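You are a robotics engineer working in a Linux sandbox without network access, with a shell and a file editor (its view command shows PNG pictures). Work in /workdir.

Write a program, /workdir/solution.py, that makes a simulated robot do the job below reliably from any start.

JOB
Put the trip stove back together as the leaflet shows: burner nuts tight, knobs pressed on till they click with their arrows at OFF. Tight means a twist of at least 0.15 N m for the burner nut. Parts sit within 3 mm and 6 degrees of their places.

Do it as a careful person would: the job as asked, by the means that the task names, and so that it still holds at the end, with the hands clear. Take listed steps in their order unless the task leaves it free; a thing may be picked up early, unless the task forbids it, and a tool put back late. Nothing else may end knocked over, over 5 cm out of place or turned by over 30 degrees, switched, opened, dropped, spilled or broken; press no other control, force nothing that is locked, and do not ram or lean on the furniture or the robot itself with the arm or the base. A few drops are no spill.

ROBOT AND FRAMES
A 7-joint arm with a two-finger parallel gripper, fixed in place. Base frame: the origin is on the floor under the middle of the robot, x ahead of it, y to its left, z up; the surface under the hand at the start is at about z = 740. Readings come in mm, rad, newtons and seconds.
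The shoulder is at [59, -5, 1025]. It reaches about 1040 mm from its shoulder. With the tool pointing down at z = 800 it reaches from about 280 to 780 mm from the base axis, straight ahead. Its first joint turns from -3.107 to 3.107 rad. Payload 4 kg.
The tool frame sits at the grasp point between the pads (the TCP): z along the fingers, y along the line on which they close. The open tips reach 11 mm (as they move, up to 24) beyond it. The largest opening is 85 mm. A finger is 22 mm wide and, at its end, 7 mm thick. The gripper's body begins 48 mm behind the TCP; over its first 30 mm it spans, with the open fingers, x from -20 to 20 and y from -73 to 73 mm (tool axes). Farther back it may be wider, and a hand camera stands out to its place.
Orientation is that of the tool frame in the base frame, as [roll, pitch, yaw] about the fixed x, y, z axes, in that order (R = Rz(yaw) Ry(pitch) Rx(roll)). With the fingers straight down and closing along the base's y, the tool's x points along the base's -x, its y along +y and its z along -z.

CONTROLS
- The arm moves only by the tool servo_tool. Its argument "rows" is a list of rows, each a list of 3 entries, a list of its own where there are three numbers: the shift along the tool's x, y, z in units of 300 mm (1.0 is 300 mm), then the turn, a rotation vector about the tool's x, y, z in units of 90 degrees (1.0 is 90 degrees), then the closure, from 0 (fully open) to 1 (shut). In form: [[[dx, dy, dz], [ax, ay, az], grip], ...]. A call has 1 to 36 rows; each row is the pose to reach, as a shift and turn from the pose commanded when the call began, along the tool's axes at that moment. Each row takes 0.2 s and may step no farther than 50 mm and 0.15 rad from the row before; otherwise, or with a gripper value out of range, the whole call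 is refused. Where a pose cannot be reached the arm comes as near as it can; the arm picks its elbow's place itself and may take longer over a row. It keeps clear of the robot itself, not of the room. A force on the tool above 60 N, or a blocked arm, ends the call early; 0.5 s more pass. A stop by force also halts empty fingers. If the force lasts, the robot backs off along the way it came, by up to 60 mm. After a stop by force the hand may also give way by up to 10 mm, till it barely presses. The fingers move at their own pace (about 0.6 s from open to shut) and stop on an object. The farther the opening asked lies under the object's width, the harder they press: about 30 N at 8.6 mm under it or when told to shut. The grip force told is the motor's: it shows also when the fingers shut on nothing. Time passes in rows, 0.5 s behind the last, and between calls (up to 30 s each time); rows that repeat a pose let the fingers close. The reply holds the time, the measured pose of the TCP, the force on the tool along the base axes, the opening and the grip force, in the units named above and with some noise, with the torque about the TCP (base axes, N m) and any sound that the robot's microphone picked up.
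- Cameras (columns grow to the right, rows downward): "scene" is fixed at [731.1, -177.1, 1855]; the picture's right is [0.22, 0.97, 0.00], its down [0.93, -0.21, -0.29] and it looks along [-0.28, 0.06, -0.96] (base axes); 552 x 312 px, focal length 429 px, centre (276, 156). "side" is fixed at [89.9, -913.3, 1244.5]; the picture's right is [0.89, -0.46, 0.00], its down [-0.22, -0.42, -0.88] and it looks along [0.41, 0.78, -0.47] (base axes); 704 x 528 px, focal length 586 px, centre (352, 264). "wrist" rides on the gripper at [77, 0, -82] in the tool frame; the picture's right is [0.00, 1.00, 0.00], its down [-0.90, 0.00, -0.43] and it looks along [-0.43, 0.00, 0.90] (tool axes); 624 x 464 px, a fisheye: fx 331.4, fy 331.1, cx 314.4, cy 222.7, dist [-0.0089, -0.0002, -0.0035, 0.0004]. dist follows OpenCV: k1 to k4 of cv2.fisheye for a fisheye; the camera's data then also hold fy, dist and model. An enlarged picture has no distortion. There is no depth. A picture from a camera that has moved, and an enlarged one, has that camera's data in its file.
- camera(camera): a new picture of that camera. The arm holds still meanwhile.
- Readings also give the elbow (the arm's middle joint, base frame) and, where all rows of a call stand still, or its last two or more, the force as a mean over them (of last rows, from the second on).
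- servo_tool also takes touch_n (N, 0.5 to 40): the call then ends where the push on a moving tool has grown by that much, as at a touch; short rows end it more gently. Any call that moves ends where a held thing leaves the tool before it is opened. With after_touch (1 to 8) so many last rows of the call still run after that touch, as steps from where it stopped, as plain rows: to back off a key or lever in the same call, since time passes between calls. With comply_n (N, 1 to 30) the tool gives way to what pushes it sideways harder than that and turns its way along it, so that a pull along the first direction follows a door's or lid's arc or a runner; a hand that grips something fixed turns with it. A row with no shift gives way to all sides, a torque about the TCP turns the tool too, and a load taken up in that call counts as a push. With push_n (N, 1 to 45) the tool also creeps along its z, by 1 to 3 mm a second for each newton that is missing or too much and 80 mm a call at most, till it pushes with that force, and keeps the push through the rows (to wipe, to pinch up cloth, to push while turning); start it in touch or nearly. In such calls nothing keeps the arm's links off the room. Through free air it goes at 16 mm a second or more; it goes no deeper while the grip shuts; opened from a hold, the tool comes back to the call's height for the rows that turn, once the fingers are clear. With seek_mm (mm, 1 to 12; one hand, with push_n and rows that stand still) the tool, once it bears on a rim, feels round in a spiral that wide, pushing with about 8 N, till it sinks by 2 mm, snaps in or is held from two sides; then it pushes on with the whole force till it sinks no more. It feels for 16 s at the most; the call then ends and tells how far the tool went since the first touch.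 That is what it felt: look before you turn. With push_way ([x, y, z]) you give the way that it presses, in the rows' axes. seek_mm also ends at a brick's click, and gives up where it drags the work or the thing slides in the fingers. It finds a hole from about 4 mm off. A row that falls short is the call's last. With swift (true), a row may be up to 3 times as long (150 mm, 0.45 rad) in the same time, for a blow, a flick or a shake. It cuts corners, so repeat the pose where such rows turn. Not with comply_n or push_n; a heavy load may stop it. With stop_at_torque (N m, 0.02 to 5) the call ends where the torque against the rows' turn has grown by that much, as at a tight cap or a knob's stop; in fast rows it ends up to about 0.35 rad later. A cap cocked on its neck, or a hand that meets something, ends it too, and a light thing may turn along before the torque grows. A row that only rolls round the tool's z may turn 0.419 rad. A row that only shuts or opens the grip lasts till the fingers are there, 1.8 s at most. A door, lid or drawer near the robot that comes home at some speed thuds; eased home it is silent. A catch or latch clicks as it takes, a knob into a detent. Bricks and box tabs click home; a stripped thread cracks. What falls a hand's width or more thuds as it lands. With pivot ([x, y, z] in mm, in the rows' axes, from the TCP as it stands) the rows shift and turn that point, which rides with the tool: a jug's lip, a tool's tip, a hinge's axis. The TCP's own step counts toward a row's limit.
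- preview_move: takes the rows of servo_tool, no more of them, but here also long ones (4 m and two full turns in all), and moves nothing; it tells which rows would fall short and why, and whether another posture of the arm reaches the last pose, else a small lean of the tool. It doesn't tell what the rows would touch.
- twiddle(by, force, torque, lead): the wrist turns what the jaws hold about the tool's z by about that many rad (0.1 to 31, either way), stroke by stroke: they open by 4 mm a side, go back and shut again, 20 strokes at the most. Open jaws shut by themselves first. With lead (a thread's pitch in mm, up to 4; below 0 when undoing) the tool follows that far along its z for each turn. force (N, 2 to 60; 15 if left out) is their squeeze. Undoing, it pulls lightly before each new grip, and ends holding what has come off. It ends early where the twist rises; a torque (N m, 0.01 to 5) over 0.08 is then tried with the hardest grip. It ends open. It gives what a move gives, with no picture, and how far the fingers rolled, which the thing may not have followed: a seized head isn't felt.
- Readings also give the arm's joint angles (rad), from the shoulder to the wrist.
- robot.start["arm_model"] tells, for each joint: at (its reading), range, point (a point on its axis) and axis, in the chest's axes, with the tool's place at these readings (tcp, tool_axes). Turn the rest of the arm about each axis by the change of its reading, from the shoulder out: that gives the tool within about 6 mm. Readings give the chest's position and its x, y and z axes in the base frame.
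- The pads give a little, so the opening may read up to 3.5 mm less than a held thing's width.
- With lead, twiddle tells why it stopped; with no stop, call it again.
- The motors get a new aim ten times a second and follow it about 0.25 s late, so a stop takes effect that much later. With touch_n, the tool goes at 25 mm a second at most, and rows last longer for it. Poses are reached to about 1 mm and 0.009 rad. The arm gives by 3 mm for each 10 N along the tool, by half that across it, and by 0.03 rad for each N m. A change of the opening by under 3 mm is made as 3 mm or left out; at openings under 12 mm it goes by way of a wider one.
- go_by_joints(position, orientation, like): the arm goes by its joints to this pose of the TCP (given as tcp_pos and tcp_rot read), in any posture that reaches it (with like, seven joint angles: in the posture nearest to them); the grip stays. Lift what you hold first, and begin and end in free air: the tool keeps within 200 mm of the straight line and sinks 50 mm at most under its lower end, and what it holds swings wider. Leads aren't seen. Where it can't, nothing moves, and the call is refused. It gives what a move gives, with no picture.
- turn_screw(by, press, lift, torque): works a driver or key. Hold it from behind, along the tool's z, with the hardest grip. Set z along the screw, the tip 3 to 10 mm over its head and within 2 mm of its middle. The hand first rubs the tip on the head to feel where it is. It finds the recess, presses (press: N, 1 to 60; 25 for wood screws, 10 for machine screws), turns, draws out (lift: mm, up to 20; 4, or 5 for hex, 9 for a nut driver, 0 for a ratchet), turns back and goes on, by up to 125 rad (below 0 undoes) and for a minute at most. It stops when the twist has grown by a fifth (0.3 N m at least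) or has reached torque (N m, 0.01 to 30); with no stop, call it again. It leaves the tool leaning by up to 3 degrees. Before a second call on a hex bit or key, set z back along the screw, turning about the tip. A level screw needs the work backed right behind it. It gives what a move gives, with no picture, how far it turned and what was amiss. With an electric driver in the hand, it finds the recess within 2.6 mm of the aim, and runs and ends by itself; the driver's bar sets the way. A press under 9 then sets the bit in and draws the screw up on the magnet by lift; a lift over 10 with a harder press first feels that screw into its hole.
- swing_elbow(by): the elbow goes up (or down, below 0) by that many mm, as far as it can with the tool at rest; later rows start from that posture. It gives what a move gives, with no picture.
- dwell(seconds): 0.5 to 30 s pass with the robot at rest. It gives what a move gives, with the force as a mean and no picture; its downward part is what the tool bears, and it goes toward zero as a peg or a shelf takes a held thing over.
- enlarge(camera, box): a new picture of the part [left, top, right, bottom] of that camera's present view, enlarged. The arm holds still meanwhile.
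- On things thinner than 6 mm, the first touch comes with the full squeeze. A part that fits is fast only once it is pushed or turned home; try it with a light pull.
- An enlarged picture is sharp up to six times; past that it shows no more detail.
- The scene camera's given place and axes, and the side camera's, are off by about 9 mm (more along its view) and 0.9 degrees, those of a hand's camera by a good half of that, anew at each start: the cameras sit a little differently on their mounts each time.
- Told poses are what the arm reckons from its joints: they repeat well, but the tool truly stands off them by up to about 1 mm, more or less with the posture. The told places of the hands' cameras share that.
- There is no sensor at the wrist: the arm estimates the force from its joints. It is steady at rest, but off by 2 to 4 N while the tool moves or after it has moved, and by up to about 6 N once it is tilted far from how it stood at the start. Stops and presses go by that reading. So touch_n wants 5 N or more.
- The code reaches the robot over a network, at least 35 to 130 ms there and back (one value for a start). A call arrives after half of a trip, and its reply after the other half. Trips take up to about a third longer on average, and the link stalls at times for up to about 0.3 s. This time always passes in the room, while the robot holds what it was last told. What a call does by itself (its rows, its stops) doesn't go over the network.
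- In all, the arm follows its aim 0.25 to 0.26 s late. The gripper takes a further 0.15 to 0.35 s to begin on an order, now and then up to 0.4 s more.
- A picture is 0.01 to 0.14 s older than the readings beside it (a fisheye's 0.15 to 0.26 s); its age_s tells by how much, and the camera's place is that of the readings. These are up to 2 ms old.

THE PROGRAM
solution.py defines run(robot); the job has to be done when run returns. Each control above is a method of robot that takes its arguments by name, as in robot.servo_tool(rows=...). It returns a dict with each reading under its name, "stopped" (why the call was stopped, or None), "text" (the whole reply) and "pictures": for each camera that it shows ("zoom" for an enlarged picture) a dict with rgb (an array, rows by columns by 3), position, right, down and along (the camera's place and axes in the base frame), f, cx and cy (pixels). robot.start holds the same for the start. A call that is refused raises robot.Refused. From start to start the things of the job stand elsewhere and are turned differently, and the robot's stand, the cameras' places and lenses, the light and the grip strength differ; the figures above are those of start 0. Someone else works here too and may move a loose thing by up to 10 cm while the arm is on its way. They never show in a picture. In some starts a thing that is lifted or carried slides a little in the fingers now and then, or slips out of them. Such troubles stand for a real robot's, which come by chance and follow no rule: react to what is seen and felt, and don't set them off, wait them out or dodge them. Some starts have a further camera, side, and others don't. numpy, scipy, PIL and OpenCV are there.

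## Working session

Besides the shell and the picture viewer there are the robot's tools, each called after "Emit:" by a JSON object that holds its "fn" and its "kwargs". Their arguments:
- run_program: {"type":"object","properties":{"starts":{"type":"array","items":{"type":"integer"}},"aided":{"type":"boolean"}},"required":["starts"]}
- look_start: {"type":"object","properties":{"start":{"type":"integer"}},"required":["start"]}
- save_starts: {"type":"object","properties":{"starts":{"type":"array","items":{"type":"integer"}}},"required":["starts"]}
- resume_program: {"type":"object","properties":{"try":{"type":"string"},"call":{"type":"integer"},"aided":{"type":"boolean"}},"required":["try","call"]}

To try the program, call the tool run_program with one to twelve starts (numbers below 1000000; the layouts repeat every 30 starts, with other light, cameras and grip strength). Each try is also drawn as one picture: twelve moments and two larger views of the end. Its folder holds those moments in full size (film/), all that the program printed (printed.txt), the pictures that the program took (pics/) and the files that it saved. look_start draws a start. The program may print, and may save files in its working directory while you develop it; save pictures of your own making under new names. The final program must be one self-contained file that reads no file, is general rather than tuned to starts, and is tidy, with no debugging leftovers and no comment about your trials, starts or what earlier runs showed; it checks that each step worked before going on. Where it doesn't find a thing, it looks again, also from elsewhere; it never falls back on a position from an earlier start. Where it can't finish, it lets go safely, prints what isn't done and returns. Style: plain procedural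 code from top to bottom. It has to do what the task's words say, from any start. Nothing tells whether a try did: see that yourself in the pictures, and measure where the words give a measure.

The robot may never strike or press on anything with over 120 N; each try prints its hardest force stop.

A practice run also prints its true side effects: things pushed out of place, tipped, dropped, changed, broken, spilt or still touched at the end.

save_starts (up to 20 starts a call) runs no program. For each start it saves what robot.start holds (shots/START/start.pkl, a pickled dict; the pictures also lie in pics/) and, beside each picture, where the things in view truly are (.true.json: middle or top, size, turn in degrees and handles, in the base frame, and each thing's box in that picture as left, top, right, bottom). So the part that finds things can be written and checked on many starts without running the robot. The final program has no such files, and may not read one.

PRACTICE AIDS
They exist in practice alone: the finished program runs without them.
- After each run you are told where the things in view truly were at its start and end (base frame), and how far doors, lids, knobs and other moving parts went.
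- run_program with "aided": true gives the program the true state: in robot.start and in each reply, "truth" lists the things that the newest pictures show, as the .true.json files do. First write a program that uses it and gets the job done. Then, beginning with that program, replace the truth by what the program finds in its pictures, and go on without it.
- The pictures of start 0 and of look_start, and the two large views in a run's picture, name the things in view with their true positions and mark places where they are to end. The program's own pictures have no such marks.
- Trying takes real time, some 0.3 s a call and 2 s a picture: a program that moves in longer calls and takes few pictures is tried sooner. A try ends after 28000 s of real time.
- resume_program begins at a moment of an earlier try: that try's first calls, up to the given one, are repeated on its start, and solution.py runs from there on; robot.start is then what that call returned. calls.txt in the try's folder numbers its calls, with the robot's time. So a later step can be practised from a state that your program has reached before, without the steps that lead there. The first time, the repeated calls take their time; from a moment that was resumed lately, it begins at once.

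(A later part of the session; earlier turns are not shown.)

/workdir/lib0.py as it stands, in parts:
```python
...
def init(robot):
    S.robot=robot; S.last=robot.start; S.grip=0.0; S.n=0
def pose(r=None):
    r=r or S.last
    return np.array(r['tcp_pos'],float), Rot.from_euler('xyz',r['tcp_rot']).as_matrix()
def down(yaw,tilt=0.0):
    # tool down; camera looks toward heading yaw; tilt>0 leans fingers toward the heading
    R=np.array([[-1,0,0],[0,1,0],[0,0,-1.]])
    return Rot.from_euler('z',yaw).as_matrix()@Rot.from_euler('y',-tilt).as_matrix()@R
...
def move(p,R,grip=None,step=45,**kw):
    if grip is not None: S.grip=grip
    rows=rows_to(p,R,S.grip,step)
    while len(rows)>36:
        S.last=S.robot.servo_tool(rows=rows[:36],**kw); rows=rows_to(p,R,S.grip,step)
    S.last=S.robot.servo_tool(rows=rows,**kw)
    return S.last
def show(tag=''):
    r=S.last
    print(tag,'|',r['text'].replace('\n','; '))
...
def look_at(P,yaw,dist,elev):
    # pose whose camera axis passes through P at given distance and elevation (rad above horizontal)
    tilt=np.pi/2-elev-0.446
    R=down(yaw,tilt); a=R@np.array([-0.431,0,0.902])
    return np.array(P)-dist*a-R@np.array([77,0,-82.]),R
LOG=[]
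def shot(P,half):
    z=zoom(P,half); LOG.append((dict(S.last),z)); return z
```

```bash
cd /workdir
python3 - <<'E'
import pickle,numpy as np,cv2
L=pickle.load(open('runs/005_start0/log.pkl','rb'))
print(len(L))
for r,z in L[6:10]: print({k:v for k,v in z.items() if k!='rgb'})
from PIL import Image
W=Image.new('RGB',(624*3,624*2))
for k,i in enumerate([2,5,10,11,19,21]):
    W.paste(Image.fromarray(L[i][1]['rgb']),((k%3)*624,(k//3)*624))
W.save('v/a.png')
E
```

```text
25
{'position': array([ 449.6, -187.1,  911.5]), 'right': array([-1.    , -0.0033,  0.0016]), 'down': array([-0.0023,  0.9019,  0.4318]), 'along': array([-0.0028,  0.4318, -0.9019]), 'f': 345.0, 'cx': 319.6, 'cy': 227.9, 'age_s': 0.229}
{'position': array([ 366.4, -167. , 1101.4]), 'right': array([-0.6448,  0.7643,  0.0023]), 'down': array([0.7259, 0.6115, 0.3146]), 'along': array([ 0.239 ,  0.2045, -0.9492]), 'f': 281.4, 'cx': 312.7, 'cy': 296.0, 'age_s': 0.225}
{'position': array([ 366.3, -167. , 1101.4]), 'right': array([-0.6448,  0.7643,  0.0023]), 'down': array([0.7259, 0.6116, 0.3146]), 'along': array([ 0.239 ,  0.2045, -0.9492]), 'f': 619.6, 'cx': 128.5, 'cy': 161.2, 'age_s': 0.249}
{'position': array([ 366.3, -167. , 1101.4]), 'right': array([-0.6448,  0.7643,  0.0023]), 'down': array([0.7259, 0.6116, 0.3146]), 'along': array([ 0.239 ,  0.2045, -0.9492]), 'f': 597.6, 'cx': 521.3, 'cy': 481.0, 'age_s': 0.229}
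```

View /workdir/v/a.png

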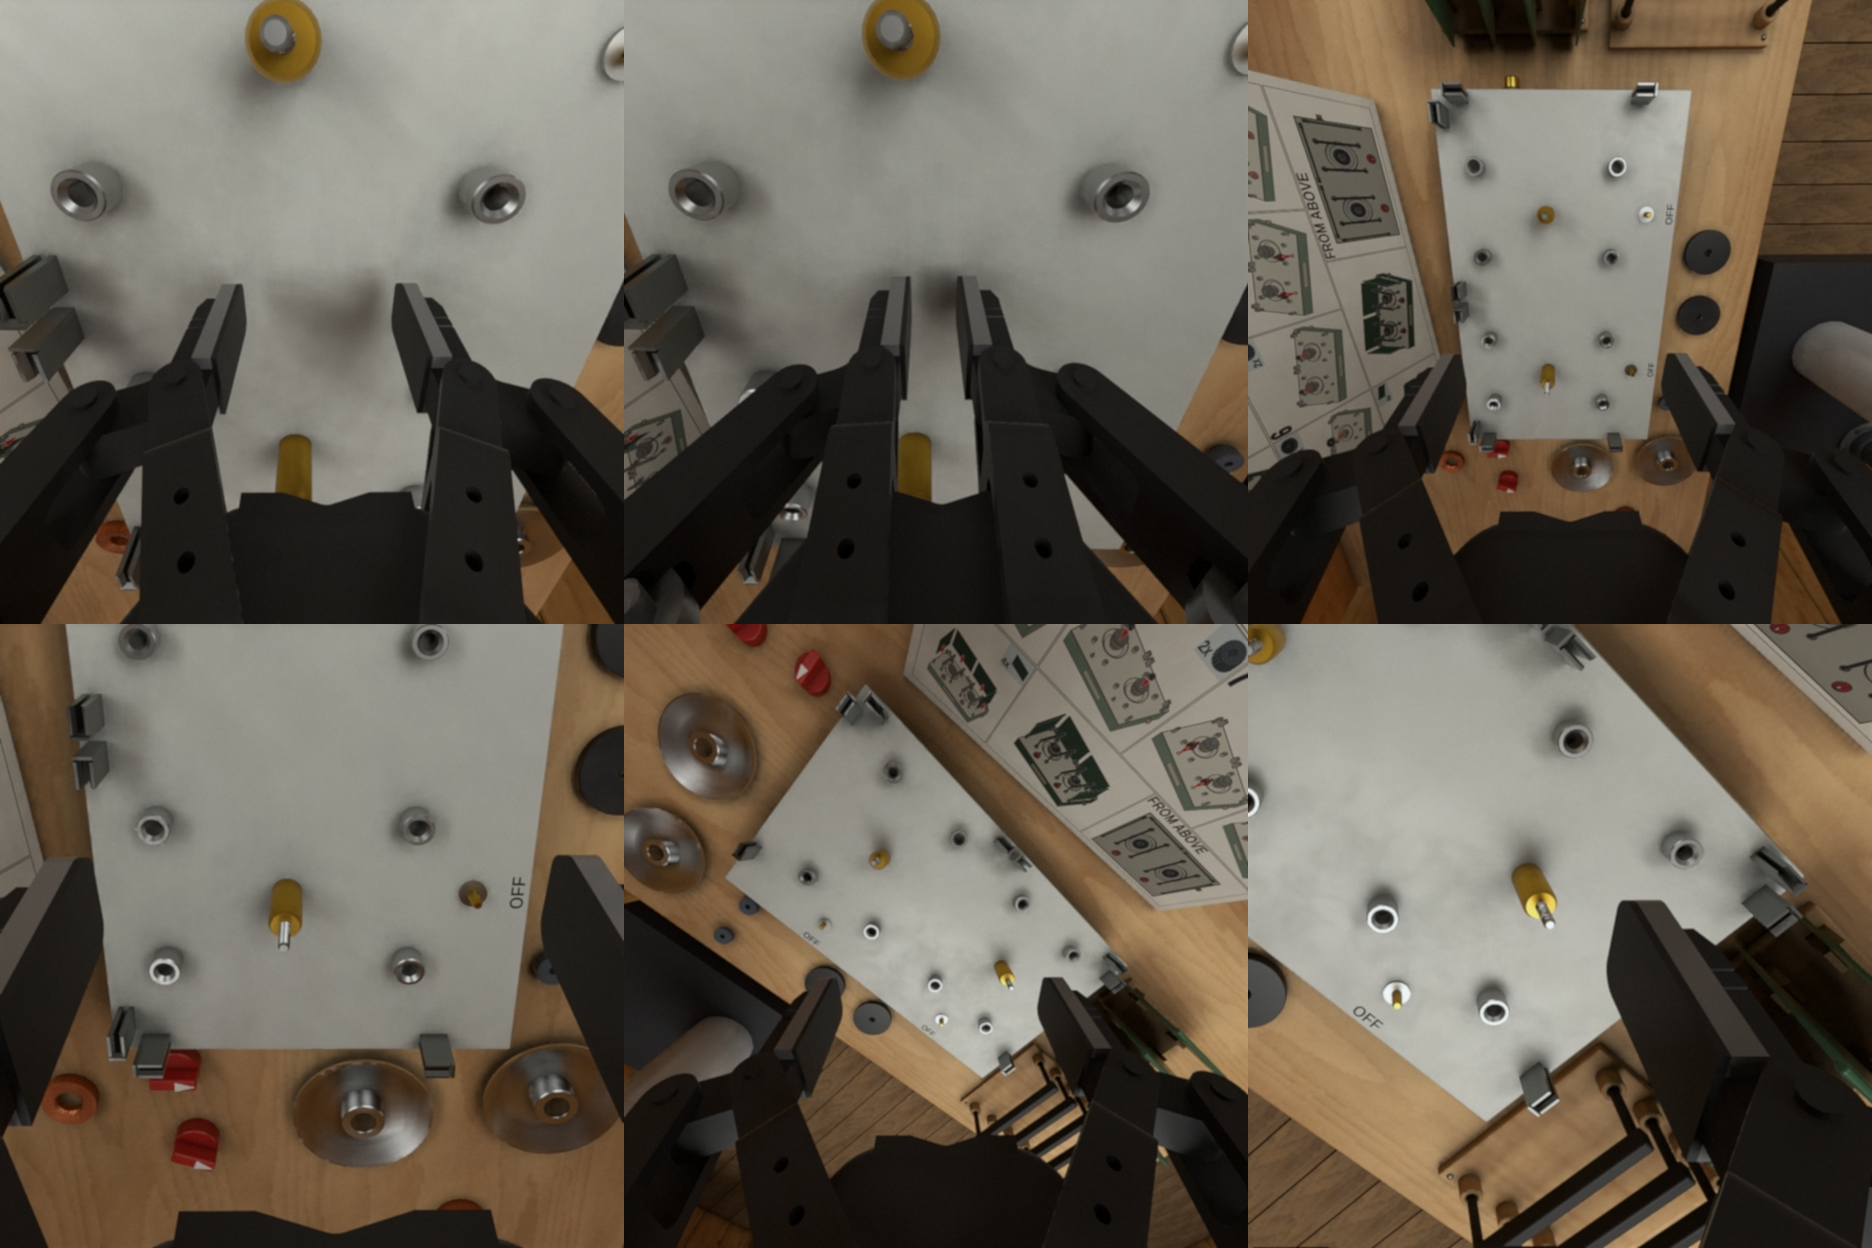

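```bash
cd /workdir; python3 - <<'E'
import pickle,numpy as np
from scipy.spatial.transform import Rotation as Rot
np.set_printoptions(precision=3,suppress=True,linewidth=200)
for s in range(0,30,3):
    st=pickle.load(open(f'shots/{s}/start.pkl','rb'))
    w=st['pictures']['wrist']; R=Rot.from_euler('xyz',st['tcp_rot']).as_matrix()
    print(s,R.T@(w['position']-st['tcp_pos']),R.T@w['right'],R.T@w['along'],w['f'],w['fy'],w['cx'],w['cy'],w['dist'],st['pictures']['scene']['f'],st['pictures']['scene']['position'])
E
cat > ef.py <<'E'
import numpy as np, cv2
from scipy.spatial.transform import Rotation as Rot
from scipy.optimize import least_squares
np.set_printoptions(precision=2,suppress=True,linewidth=200)
def cam(pic,d=np.zeros(6)):
    R=np.c_[pic['right'],pic['down'],pic['along']]
    R=Rot.from_matrix(R).as_matrix()
    return pic['position']+R@d[:3], R@Rot.from_rotvec(d[3:]).as_matrix()
def proj(pic,P,d=np.zeros(6)):
    c,R=cam(pic,d); q=(np.asarray(P,float)-c)@R
    x,y,z=q[...,0],q[...,1],q[...,2]
    if pic.get('model')=='fisheye':
        r=np.hypot(x,y); th=np.arctan2(r,z); k=pic['dist']
        td=th*(1+k[0]*th**2+k[1]*th**4+k[2]*th**6+k[3]*th**8); s=td/np.maximum(r,1e-9)
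        return np.stack([pic['cx']+pic['f']*x*s,pic['cy']+pic['fy']*y*s],-1)
    z=np.maximum(z,1e-3)
    return np.stack([pic['cx']+pic['f']*x/z,pic['cy']+pic['f']*y/z],-1)
def sample(img,uv,off=0.0):
    uv=uv.astype(np.float32)-off
    return cv2.remap(img,uv[...,0],uv[...,1],cv2.INTER_LINEAR,borderMode=cv2.BORDER_CONSTANT)
def Rz(a): return Rot.from_euler('z',a).as_matrix()
E
cat > cal1.py <<'E'
from ef import *
import pickle
L=pickle.load(open('runs/005_start0/log.pkl','rb'))[7:]
pics=[z for r,z in L]
def model(x):
    l,w=x[10]/2,x[11]/2
    t=np.linspace(-.95,.95,60)[:,None]
    P=np.vstack([np.c_[t*l,0*t-w],np.c_[t*l,0*t+w],np.c_[0*t-l,t*w],np.c_[0*t+l,t*w]])
    N=np.repeat([[0,1],[0,-1],[1,0],[-1,0]],60,0)
    R=Rz(x[9])
    return np.c_[P,0*P[:,0]]@R.T+x[6:9], np.c_[N,0*P[:,0]]@R.T
x=np.r_[np.zeros(6),445,-100,794,np.radians(-91),420,250]
import sys
OFF=float(sys.argv[1])
for rng in (14,8,4,3,3):
    obs=[]
    P,N=model(x)
    for pic in pics:
        img=cv2.GaussianBlur(pic['rgb'][...,2].astype(np.float32),(0,0),.7)
        u=proj(pic,P,x[:6]); T=np.cross(N,[0,0,1]); t=proj(pic,P+T,x[:6])-u; t/=np.linalg.norm(t,axis=1)[:,None]
        n=np.c_[-t[:,1],t[:,0]]; n*=np.sign(((proj(pic,P+N,x[:6])-u)*n).sum(1))[:,None]
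        s=np.arange(-rng-1,rng+1.01,.5)
        pr=sample(img,u[:,None]+s[None,:,None]*n[:,None],OFF)
        g=pr[:,2:]-pr[:,:-2]; k=g[:,1:-1].argmax(1)+1; i=np.arange(len(k))
        a,b,c=g[i,k-1],g[i,k],g[i,k+1]; o=s[k+1]+.5*np.clip(.5*(a-c)/np.minimum(a-2*b+c,-1e-6),-1,1)
        ok=(b>8)&(u.min(1)>20)&(u.max(1)<604)&(pr[:,-1]>90)&(pr[:,0]>12)
        obs.append((i[ok],(u+o[:,None]*n)[ok],n[ok]))
    def res(x,sep=False):
        P,N=model(x)
        r=[((proj(p,P[i],x[:6])-u)*n).sum(1) for p,(i,u,n) in zip(pics,obs)]
        return r if sep else np.concatenate(r)
    x=least_squares(res,x,loss='cauchy',f_scale=rng/6,x_scale=[1,1,1,.003,.003,.003,1,1,1,.003,1,1]).x
    r=res(x); print(rng,x[:3],np.degrees(x[3:6]),x[6:9],np.degrees(x[9]),x[10:],len(r),np.median(abs(r)))
print([round(float(np.median(abs(r))),2) for r in res(x,True)])
np.save('x0.npy',x)
E
python3 cal1.py 0; python3 cal1.py 0.5
```

```text
0 [ 76.7    -0.117 -80.8  ] [0.001 1.    0.001] [-0.431 -0.     0.902] 331.4 331.1 314.4 222.7 [-0.009 -0.    -0.004  0.   ] 428.6 [ 731.1 -177.1 1855. ]
3 [ 77.1    -0.036 -80.5  ] [-0.     1.     0.002] [-0.431 -0.002  0.902] 331.4 331.1 314.4 222.7 [-0.009 -0.    -0.004  0.   ] 311.2 [ 218.6 -245.8 1847.9]
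6 [ 77.1     0.013 -80.8  ] [-0.  1. -0.] [-0.431  0.     0.902] 331.4 331.1 314.4 222.7 [-0.009 -0.    -0.004  0.   ] 288.6 [ 651.8   99.9 1870.1]
9 [ 77.      0.148 -81.   ] [-0.002  1.    -0.001] [-0.429 -0.     0.903] 331.4 331.1 314.4 222.7 [-0.009 -0.    -0.004  0.   ] 428.6 [ 132.9  -20.8 1864.6]
12 [ 76.838  -0.194 -80.754] [-0.     1.     0.001] [-0.429 -0.001  0.903] 331.4 331.1 314.4 222.7 [-0.009 -0.    -0.004  0.   ] 312.9 [ 128.1  169.  1872.1]
15 [ 77.1    -0.079 -80.5  ] [0.003 1.    0.   ] [-0.43   0.001  0.903] 331.4 331.1 314.4 222.7 [-0.009 -0.    -0.004  0.   ] 321.2 [ 446.7  493.1 1880.9]
18 [ 77.4     0.394 -80.8  ] [-0.001  1.     0.001] [-0.43  -0.001  0.903] 331.4 331.1 314.4 222.7 [-0.009 -0.    -0.004  0.   ] 408.8 [ 208.1 -179.6 1851.4]
21 [ 77.062  -0.288 -80.548] [0.    1.    0.001] [-0.432 -0.     0.902] 331.4 331.1 314.4 222.7 [-0.009 -0.    -0.004  0.   ] 322.3 [ 386.8  248.  1914.6]
24 [ 77.4    -0.184 -80.8  ] [-0.001  1.     0.   ] [-0.431 -0.001  0.902] 331.4 331.1 314.4 222.7 [-0.009 -0.    -0.004  0.   ] 325.3 [ 238.8 -141.2 1870.9]
27 [ 76.801   0.311 -80.6  ] [0.001 1.    0.003] [-0.431 -0.002  0.902] 331.4 331.1 314.4 222.7 [-0.009 -0.    -0.004  0.   ] 428.6 [ 593.1  -75.4 1913.3]
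14 [ -2.89  -5.2  -18.77] [0.31 0.12 0.22] [445.82 -99.46 779.74] -90.49218094517946 [450.47 266.18] 1963 0.2283287085011737
8 [ -4.84  -1.71 -31.78] [ 0.28  0.42 -0.66] [445.85 -99.51 791.45] -89.57162239211452 [452.7  267.59] 2162 0.2336576980401892
4 [ -5.39  -0.41 -30.46] [ 0.29  0.51 -0.96] [445.83 -99.51 795.3 ] -89.25509718868588 [446.42 263.87] 2168 0.22290775352363945
3 [ -4.87  -1.28 -30.6 ] [ 0.28  0.43 -0.68] [445.84 -99.51 792.74] -89.55060255483085 [449.64 265.78] 2183 0.22043057332881122
3 [ -5.38  -1.07 -30.18] [ 0.28  0.51 -0.93] [445.84 -99.51 793.3 ] -89.28570248765614 [448.46 265.08] 2182 0.21947279738348263
[0.22, 0.45, 0.09, 0.26, 0.13, 0.22, 0.27, 0.19, 0.19, 0.15, 0.37, 0.36, 0.23, 0.16, 0.23, 0.23, 0.22, 0.31]
14 [ -1.82   0.89 -30.82] [ 0.32 -0.1   0.89] [445.82 -99.48 800.05] -91.18774185872536 [441.22 260.77] 1963 0.2159796308792037
8 [ -5.18  -3.95 -23.44] [ 0.3   0.43 -0.76] [445.84 -99.5  784.89] -89.46029966825306 [450.09 266.02] 2169 0.20995543427334348
4 [ -5.11  -4.25 -21.05] [ 0.3   0.42 -0.73] [445.83 -99.5  783.9 ] -89.49786964971943 [448.27 264.94] 2162 0.19860136090374808
3 [ -5.65  -3.07 -22.48] [ 0.3   0.51 -1.  ] [445.83 -99.51 787.69] -89.21529541517413 [445.57 263.33] 2179 0.1977401618772313
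3 [ -5.79  -3.3  -22.42] [ 0.3   0.53 -1.06] [445.83 -99.5  786.9 ] -89.15225973251819 [446.44 263.85] 2180 0.1983057782848666
[0.17, 0.4, 0.12, 0.12, 0.09, 0.18, 0.27, 0.15, 0.29, 0.16, 0.37, 0.33, 0.19, 0.13, 0.32, 0.15, 0.18, 0.32]
```

```bash
cd /workdir; python3 - <<'E'
import pickle,numpy as np
from scipy.spatial.transform import Rotation as Rot
np.set_printoptions(precision=4,suppress=True,linewidth=200)
L=pickle.load(open('runs/005_start0/log.pkl','rb'))
for st,w in L:
    R=Rot.from_euler('xyz',st['tcp_rot']).as_matrix()
    print(st['tcp_rot'],np.round(R.T@(w['position']-st['tcp_pos']),2),R.T@w['right'],R.T@w['along'],w['f'],w['cx'],w['cy'])
print([ (k) for k in L[0][0]])
E
cat runs/005_start0/pics/035_zoom.json
```

```text
[3.142, 0.002, -1.574] [ 76.74  -0.38 -81.05] [0.0007 1.     0.0003] [-0.4295 -0.0001  0.9032] 345.1 312.7 228.5
[-3.136, -0.009, -1.566] [ 76.93  -0.49 -80.91] [0.0009 1.     0.0005] [-0.4301 -0.0001  0.9027] 345.1 308.2 228.2
[3.136, -0.007, -1.566] [ 76.67  -0.09 -80.37] [0.0012 1.     0.0014] [-0.4306 -0.0007  0.9026] 345.1 312.7 228.5
[-3.134, 0.004, -1.572] [ 76.98   0.09 -80.91] [-0.0008  1.     -0.0001] [-0.4306 -0.0002  0.9026] 345.1 310.5 228.5
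[-3.136, 0.003, -1.572] [ 76.96   0.06 -80.83] [-0.0007  1.      0.0013] [-0.4312 -0.0014  0.9022] 345.1 315.0 228.3
[-3.134, 0.004, -1.573] [ 76.48   0.11 -81.41] [-0.0002  1.      0.0007] [-0.4294 -0.0007  0.9031] 345.0 303.6 227.7
[3.14, 0.002, -1.567] [ 76.84  -0.28 -80.75] [-0.0005  1.     -0.    ] [-0.43   -0.0003  0.9028] 345.0 319.6 227.9
[3.138, -0.126, -2.442] [ 76.59  -0.12 -80.82] [0.0015 1.     0.0015] [-0.4313 -0.0007  0.9022] 281.4 312.7 296.0
[3.138, -0.126, -2.442] [ 76.67  -0.06 -80.81] [0.0015 1.     0.0015] [-0.4313 -0.0007  0.9022] 619.6 128.5 161.2
[3.138, -0.126, -2.442] [ 76.67  -0.06 -80.81] [0.0015 1.     0.0015] [-0.4313 -0.0007  0.9022] 597.6 521.3 481.0
[-3.14, -0.122, -1.574] [ 76.8   -0.14 -80.75] [0.0003 1.     0.0005] [-0.4307 -0.0003  0.9025] 281.4 310.5 296.0
[-3.14, -0.122, -1.574] [ 76.79  -0.14 -80.65] [0.0004 1.     0.0004] [-0.4306 -0.0002  0.9025] 633.1 310.1 102.9
[-3.14, -0.122, -1.574] [ 76.79  -0.14 -80.65] [0.0004 1.     0.0003] [-0.4307 -0.0001  0.9026] 621.9 312.9 542.3
[-3.14, -0.127, -0.745] [ 76.9   -0.5  -80.81] [0.0007 1.     0.0002] [-0.4297  0.0002  0.9029] 281.4 310.5 296.0
[-3.14, -0.127, -0.745] [ 76.96  -0.43 -80.8 ] [0.0006 1.0001 0.0002] [-0.4298  0.0001  0.9029] 618.8 489.7 153.8
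[-3.14, -0.127, -0.745] [ 76.96  -0.43 -80.8 ] [0.0005 1.     0.0002] [-0.4297  0.      0.9029] 598.1 108.8 488.5
[3.141, -0.126, -0.007] [ 76.85  -0.01 -80.68] [0.0003 1.     0.0013] [-0.4293 -0.001   0.9031] 281.4 312.7 296.0
[3.141, -0.126, -0.007] [ 76.85  -0.01 -80.68] [0.0003 1.     0.0013] [-0.4293 -0.001   0.9031] 614.2 554.8 311.0
[3.141, -0.126, -0.007] [ 76.86  -0.01 -80.78] [0.0004 1.     0.0013] [-0.4293 -0.0009  0.9031] 615.3 70.6 313.8
[-3.14, -0.126, 0.756] [ 77.14   0.32 -80.85] [-0.0002  1.     -0.0009] [-0.4297  0.0007  0.903 ] 281.4 310.5 296.0
[-3.14, -0.126, 0.756] [ 77.14   0.32 -80.85] [-0.0002  1.     -0.0009] [-0.4296  0.0008  0.903 ] 600.0 509.6 491.0
[-3.14, -0.126, 0.756] [ 77.13   0.32 -80.75] [-0.0002  1.     -0.001 ] [-0.4296  0.0008  0.903 ] 617.4 133.5 151.3
[-3.14, -0.125, 1.557] [ 76.59   0.26 -80.88] [-0.      1.      0.0001] [-0.4297 -0.0001  0.903 ] 281.4 310.5 296.0
[-3.14, -0.125, 1.557] [ 76.61   0.26 -80.98] [-0.  1.  0.] [-0.4298 -0.      0.903 ] 621.9 315.7 542.6
[-3.14, -0.125, 1.557] [ 76.61   0.26 -80.98] [ 0.      1.     -0.0001] [-0.4298  0.0001  0.903 ] 631.7 307.5 100.4
['stopped', 'text', 't', 'tcp_pos', 'tcp_rot', 'ft_force', 'moment', 'grip_width', 'grip_force', 'joint angles', 'elbow', "joints allow a turn about the tool's z of", 'chest position', 'chest axes', 'truth', 'pictures']cat: runs/005_start0/pics/035_zoom.json: No such file or directory
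```

```bash
cd /workdir; cat > e4.py <<'E'
def run(robot):
    init(robot)
    h=np.pi/2
    c=np.array([445.8,-99.5,794.]); Q=Rot.from_euler('z',-91,degrees=True).as_matrix()
    W=lambda x,y,z=0: c+Q@np.array([x,y,z])
    def go(T): move(*T); move(*T)
    move([450,-110,1000],down(h))
    for (x,y,yaw,d,el) in ((-130,0,1.57,260,1.5),(130,0,1.57,260,1.5),(0,0,1.57,420,1.5),(100,0,1.57,300,0.8),(0,0,3.14,420,1.8),(0,-50,3.14,250,1.3),(130,0,4.6,260,1.5),(-130,0,4.6,260,1.5),(-100,0,4.6,300,0.8)):
        go(look_at(W(x,y),yaw,d,el)); shot(W(x,y),200)
    # details from two headings
    for yaw in (4.6,2.4):
        move([450,-110,950],down(3.5)); move([450,-110,950],down(yaw))
        for (x,y,z,half) in ((100,10,30,70),(100,-85,5,52),(50,-55,8,52),(50,80,8,52),(0,115,15,70),(195,105,15,70),(200,-70,15,52)):
            T=look_at(W(x,y,z),yaw,215,1.0); go(T); shot(W(x,y,z),half)
    for yaw in (2.4,1.2):
        for P,half in (([310,-445,790],170),([490,-450,820],190)):
            go(look_at(P,yaw,330,1.2)); shot(P,half)
    move([450,-110,1000],down(2.4))
    for yaw in (2.6,4.0):
        for P,half in (([410,215,750],130),([545,160,755],70),([545,235,755],70),([290,75,745],60),([329,337,748],70),([289,422,748],80),([254,-57,748],80)):
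            if P[1]<100 and yaw>3: yaw=1.2; move([400,100,950],down(2.6))
            T=look_at(P,yaw,215 if P[1]>100 else 260,1.0 if P[1]>100 else 1.3); 
            p,R=pose(); move([p[0],p[1],max(p[2],880)],R); move([T[0][0],T[0][1],880],T[1]); go(T); shot(P,half)
    p,R=pose(); move([p[0],p[1],900],R)
    move([500,330,900],down(2.4),grip=.8)
    move([500,330,780],down(2.4))
    move([500,330,750],down(2.4),step=2,touch_n=6); show('touch')
    move([500,330,900],down(2.4))
    pickle.dump(LOG,open('log.pkl','wb'))
E
cat lib0.py e4.py > solution.py
```

```text
(no output)
```

Emit:
{"fn": "run_program", "kwargs": {"starts": [0], "aided": true}}

```text
start 0: the program ran to its end; ended at 175 s after 163 calls; force stops 0; side effects: none; picture: runs/006_start0/film.png
truly, at the start (base frame, mm): trip stove middle [445.0, -108.0, 792.0], turned -91.0 degrees; drip pan middle [270.0, 202.0, 748.0], turned -94.0 degrees; brass flame ring middle [509.0, 430.0, 744.0], turned -61.0 degrees; copper simmer ring middle [329.0, 337.0, 744.0], turned 71.0 degrees; copper simmer ring middle [628.0, 204.0, 744.0], turned -11.0 degrees; black burner plate middle [254.0, -57.0, 744.0], turned -88.0 degrees; brass flame ring middle [289.0, 422.0, 744.0], turned -12.0 degrees; black burner plate middle [256.0, -145.0, 744.0], turned 19.0 degrees; drip pan middle [410.0, 215.0, 748.0], turned -163.0 degrees; iron grate bar middle [310.0, -382.0, 779.0], turned -90.0 degrees; iron grate bar middle [310.0, -424.0, 779.0], turned -90.0 degrees; green windscreen middle [471.0, -450.0, 802.0], turned -90.0 degrees; green windscreen middle [425.0, -450.0, 802.0], turned -90.0 degrees; iron grate bar middle [310.0, -466.0, 779.0], turned -90.0 degrees; iron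 grate bar middle [310.0, -508.0, 779.0], turned -90.0 degrees; green windscreen middle [551.0, -450.0, 802.0], turned -90.0 degrees
truly, at the end (base frame, mm): trip stove middle [445.0, -108.0, 792.0], turned -91.0 degrees; drip pan middle [270.0, 202.0, 748.0], turned -94.0 degrees; brass flame ring middle [509.0, 430.0, 744.0], turned -61.0 degrees; copper simmer ring middle [329.0, 337.0, 744.0], turned 71.0 degrees; copper simmer ring middle [628.0, 204.0, 744.0], turned -11.0 degrees; black burner plate middle [254.0, -57.0, 744.0], turned -88.0 degrees; brass flame ring middle [289.0, 422.0, 744.0], turned -12.0 degrees; black burner plate middle [256.0, -145.0, 744.0], turned 19.0 degrees; drip pan middle [410.0, 215.0, 748.0], turned -163.0 degrees; iron grate bar middle [310.0, -382.0, 779.0], turned -90.0 degrees; iron grate bar middle [310.0, -424.0, 779.0], turned -90.0 degrees; green windscreen middle [471.0, -450.0, 802.0], turned -90.0 degrees; green windscreen middle [425.0, -450.0, 802.0], turned -90.0 degrees; iron grate bar middle [310.0, -466.0, 779.0], turned -90.0 degrees; iron grate bar middle [310.0, -508.0, 779.0], turned -90.0 degrees; green windscreen middle [551.0, -450.0, 802.0], turned -90.0 degrees
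touch | t: 173.2; tcp_pos: [500.6, 329.6, 763.9]; tcp_rot: [3.141, 0.002, -0.742]; ft_force: [1.6, -1.8, 1.8]; moment: [0.22, 0.13, -0.05]; grip_width: 16.8; grip_force: 0.1; joint angles: [0.689, 0.88, 0.087, 1.463, -0.094, 0.803, -1.309]; elbow: [313.7, 202.1, 1292.3]; joints allow a turn about the tool's z of: [2.443, -5.236]; chest position: [0.1, -0.1, 1024.9]; chest axes: [[1.0, 0.0, 0.0], [0.0, 1.0, 0.0], [0.0, 0.0, 1.0]]; stopped in row 12: the force on the tool changed by as much as was asked; the commanded pose now lies on the row's line, as far along as the tool got
```

```bash
cd /workdir; ls runs; cut -c1-330 runs/006_start0/printed.txt; python3 - <<'E'
import pickle
L=pickle.load(open('runs/006_start0/log.pkl','rb'))
print(len(L)); print(set(t['name'] for r,z in L for t in r.get('truth',[])))
from PIL import Image
W=Image.new('RGB',(400*5,400*3))
for k,i in enumerate(range(9,23)):
    W.paste(Image.fromarray(L[i][1]['rgb']).resize((400,400)),((k%5)*400,(k//5)*400))
W.save('v/a.png')
W=Image.new('RGB',(330*6,330*3))
for k,i in enumerate(range(23,len(L))):
    W.paste(Image.fromarray(L[i][1]['rgb']).resize((330,330)),((k%6)*330,(k//6)*330))
W.save('v/b.png')
E
```

```text
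003_start0
004_start0
005_start0
006_start0
touch | t: 173.2; tcp_pos: [500.6, 329.6, 763.9]; tcp_rot: [3.141, 0.002, -0.742]; ft_force: [1.6, -1.8, 1.8]; moment: [0.22, 0.13, -0.05]; grip_width: 16.8; grip_force: 0.1; joint angles: [0.689, 0.88, 0.087, 1.463, -0.094, 0.803, -1.309]; elbow: [313.7, 202.1, 1292.3]; joints allow a turn about the tool's z of: [2.443, -5.236]
41
{'green windscreen', 'trip stove', 'brass flame ring', 'black burner plate', 'iron grate bar', 'copper simmer ring', 'drip pan'}
```

View /workdir/v/a.png

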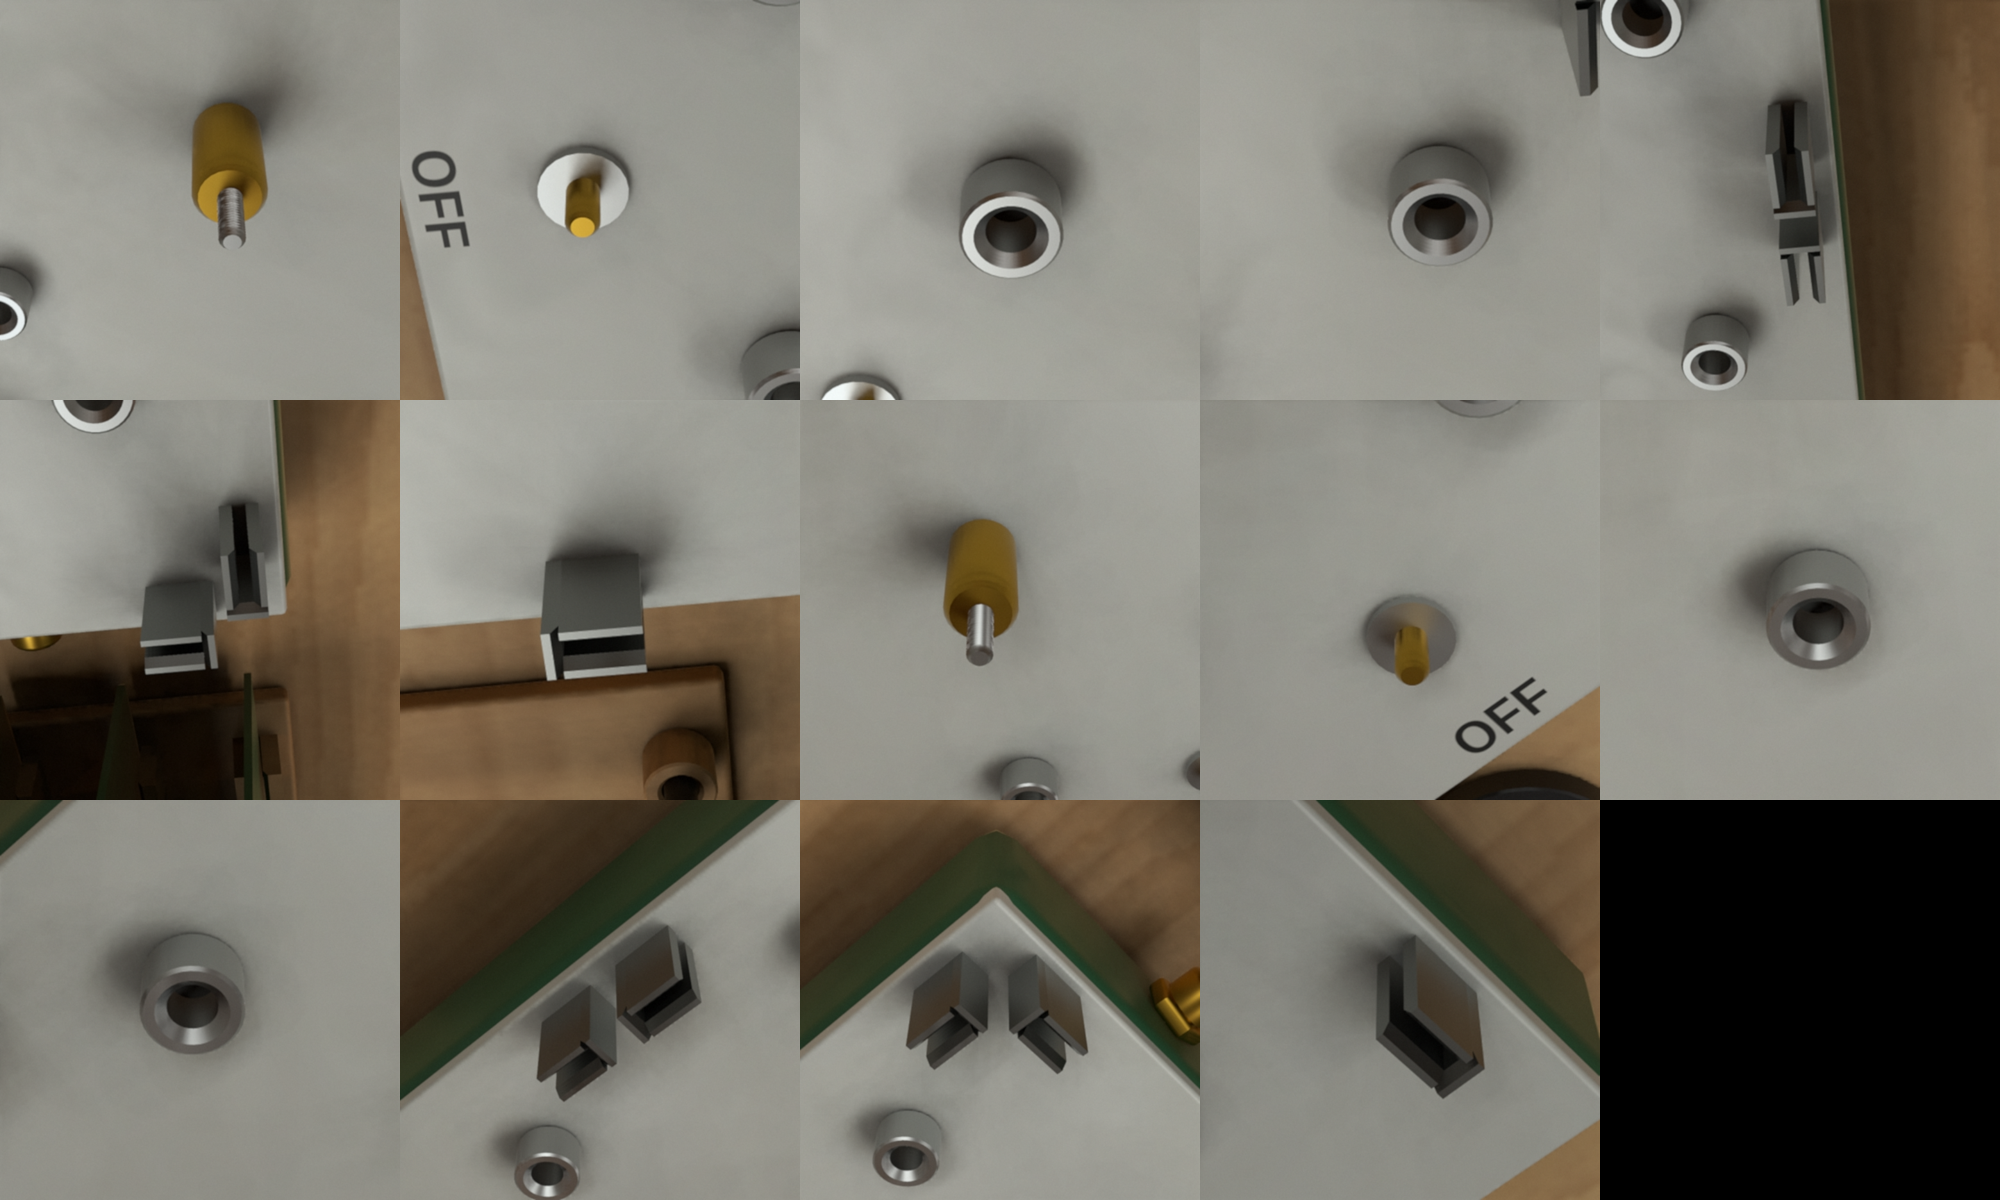

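View /workdir/v/b.png

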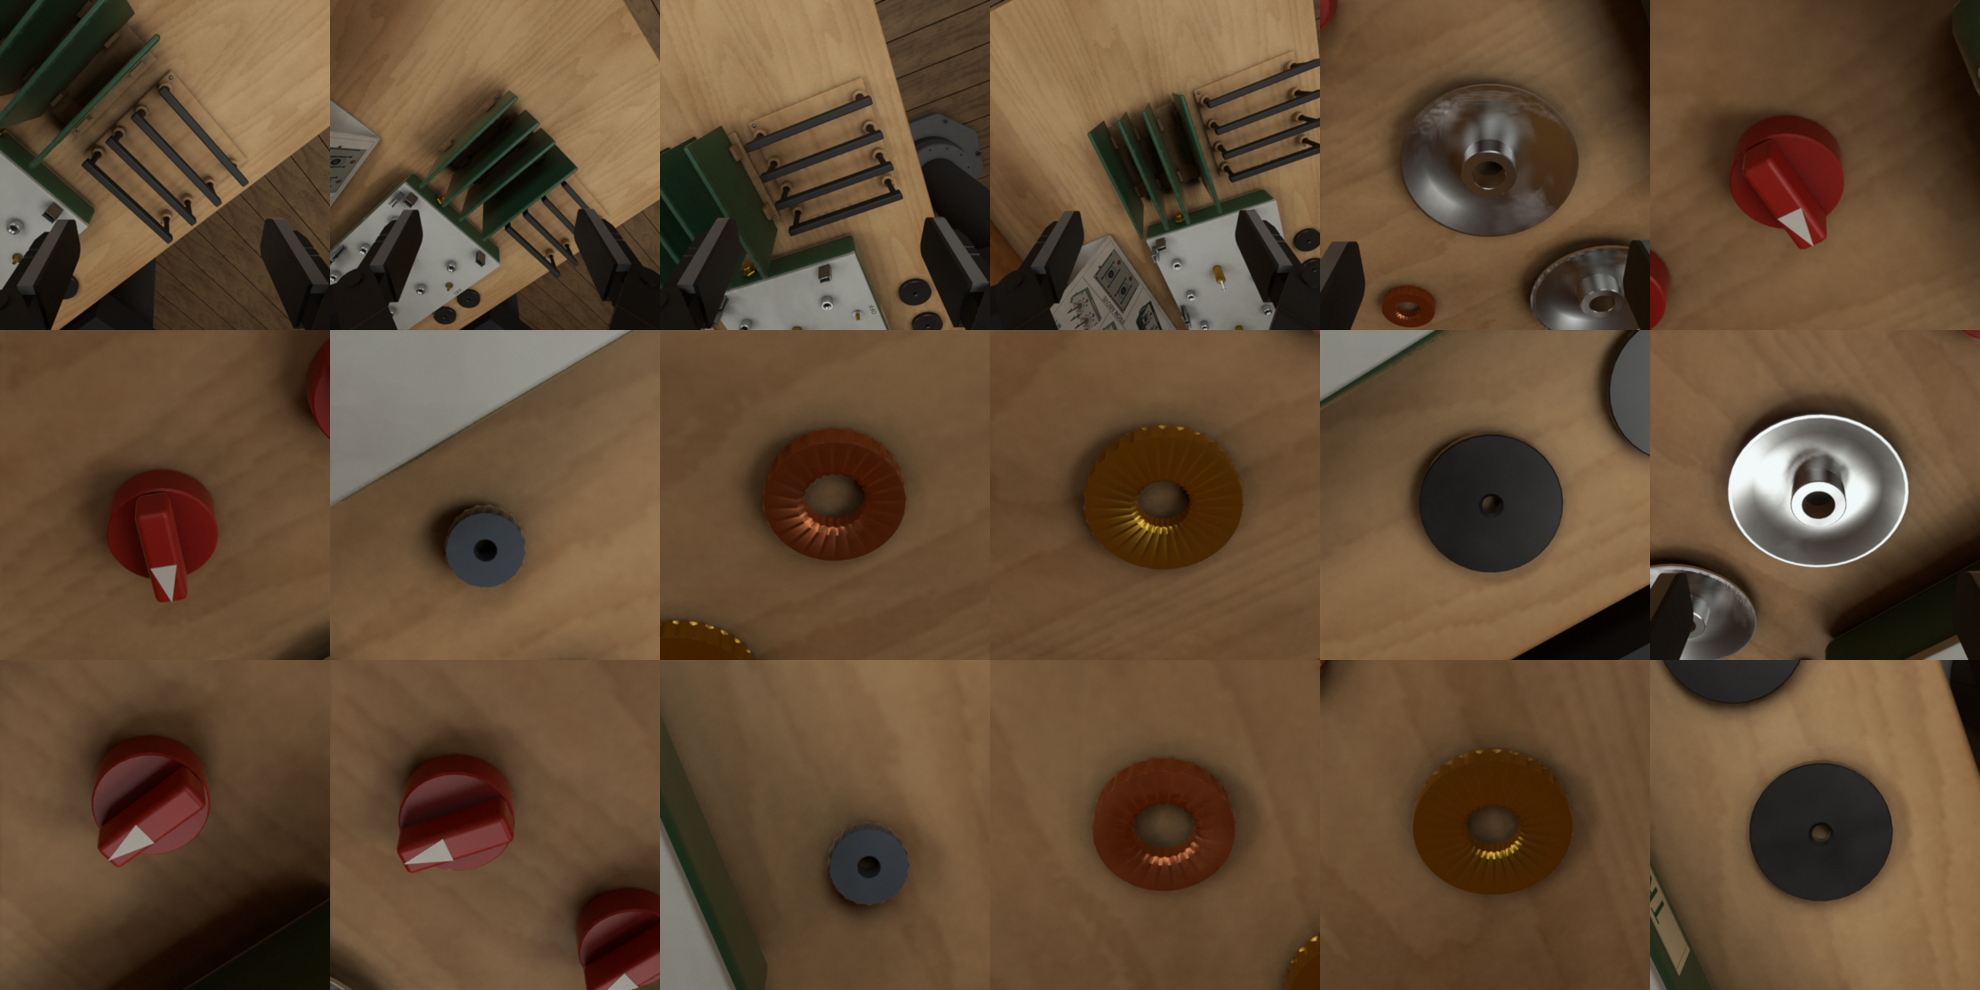

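```bash
cd /workdir; sed -i "s|^L=pickle.*|L=pickle.load(open('runs/005_start0/log.pkl','rb'))[7::3]+pickle.load(open('runs/006_start0/log.pkl','rb'))[:9]|; s/445,-100,794/445,-100,795/" cal1.py; python3 cal1.py 0; python3 cal1.py 0.5
```

```text
14 [-3.17 -0.22 -3.23] [0.4  0.23 0.22] [445.59 -99.85 791.93] -90.46608428886701 [416.13 246.24] 2284 0.3558393195637802
8 [-3.09 -0.39 -3.63] [0.36 0.21 0.21] [445.63 -99.76 792.43] -90.48008744463904 [416.07 246.16] 2282 0.29571698227085697
4 [-2.98 -0.69 -4.01] [0.31 0.19 0.22] [445.68 -99.65 792.99] -90.49740379104917 [415.95 246.04] 2272 0.2445683176416455
3 [-2.81 -0.73 -4.05] [0.3  0.16 0.22] [445.73 -99.62 793.2 ] -90.50725992319467 [415.8  245.96] 2262 0.2329185642435702
3 [-2.83 -0.76 -4.06] [0.3  0.16 0.22] [445.73 -99.61 793.17] -90.49773755182675 [415.86 245.98] 2260 0.2388236626529374
[0.18, 0.15, 0.32, 0.15, 0.19, 0.15, 0.89, 0.4, 0.22, 0.25, 0.22, 0.22, 0.29, 0.27, 0.72]
14 [-3.24 -0.31 -3.17] [0.45 0.17 0.21] [445.58 -99.87 791.89] -90.46482139317254 [416.14 246.21] 2288 0.35583263004233606
8 [-3.1  -0.55 -3.72] [0.4  0.14 0.21] [445.62 -99.76 792.64] -90.48147216936408 [416.   246.07] 2283 0.2855458410672965
4 [-3.02 -0.86 -4.12] [0.35 0.12 0.22] [445.68 -99.65 793.1 ] -90.49536988295307 [416.06 246.03] 2268 0.2485313622600113
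3 [-2.88 -0.97 -4.22] [0.34 0.1  0.22] [445.72 -99.61 793.22] -90.50131160514611 [416.08 246.06] 2265 0.22493787110451618
3 [-2.87 -0.97 -4.15] [0.34 0.1  0.22] [445.72 -99.62 793.17] -90.50152148604928 [416.04 246.04] 2261 0.22896585123595148
[0.17, 0.13, 0.29, 0.14, 0.2, 0.13, 0.82, 0.37, 0.25, 0.21, 0.2, 0.35, 0.29, 0.25, 0.74]
```

```bash
cd /workdir; cat >> ef.py <<'E'
def ortho(pic,d,o,Q,xr,yr,z,res):
    xs=np.arange(xr[0],xr[1],res); ys=np.arange(yr[1],yr[0],-res)
    X,Y=np.meshgrid(xs,ys); P=np.stack([X,Y,0*X+z],-1)@Q.T+o
    return sample(pic['rgb'],proj(pic,P,d),.5)
def ray(pic,uv,d):
    c,R=cam(pic,d); v=R@np.array([(uv[0]-pic['cx'])/pic['f'],(uv[1]-pic['cy'])/pic['f'],1]); return c,v/np.linalg.norm(v)
def tri(rays):
    A=sum(np.eye(3)-np.outer(v,v) for c,v in rays); b=sum((np.eye(3)-np.outer(v,v))@c for c,v in rays)
    p=np.linalg.solve(A,b); return p,max(np.linalg.norm(np.cross(p-c,v)) for c,v in rays)
def onz(r,z): return r[0]+r[1]*(z-r[0][2])/r[1][2]
E
cat > m1.py <<'E'
from ef import *
import pickle
x=np.load('x0.npy'); d=x[:6]; o=x[6:9].copy(); Q=Rz(x[9])
L=[z for r,z in pickle.load(open('runs/006_start0/log.pkl','rb'))]
loc=lambda p:Q.T@(p-o)
k=624/400
def T(name,*obs):
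    p,e=tri([ray(L[i],np.array(uv)*k,d) for i,uv in obs]); print(name,loc(p),round(e,2))
T('studtip',(9,(233,242)),(16,(180,256)))
T('posttop',(9,(230,195)),(16,(180,214)))
T('stemtip',(10,(182,227)),(17,(212,276)))
T('washer',(10,(184,191)),(17,(211,238)))
T('sockF',(11,(211,237)),(18,(219,227)))
T('sockB',(12,(241,222)),(19,(192,210)))
im=np.mean([ortho(L[i],d,o,Q,(-220,220),(-135,135),12,.25) for i in (2,)],0).astype(np.uint8)
for X in range(-200,201,50): cv2.line(im,((X+220)*4,0),((X+220)*4,2000),(255,0,0),1)
for Y in range(-100,101,50): cv2.line(im,(0,(135-Y)*4),(2000,(135-Y)*4),(255,0,0),1)
cv2.imwrite('v/a.png',im[...,::-1])
W=np.vstack([np.hstack([L[i]['rgb'] for i in r]) for r in ((13,14,15),(20,21,22))])
cv2.imwrite('v/b.png',np.clip(W[...,::-1]*1.5,0,255).astype(np.uint8))
E
python3 m1.py
```

```text
studtip [95.09 14.84 50.03] 0.26
posttop [94.41 14.71 32.06] 0.13
stemtip [ 94.74 -90.22  13.95] 0.31
washer [ 94.85 -90.     2.49] 0.25
sockF [ 50.22 -55.48  12.49] 0.48
sockB [50.06 84.8  12.12] 0.28
```

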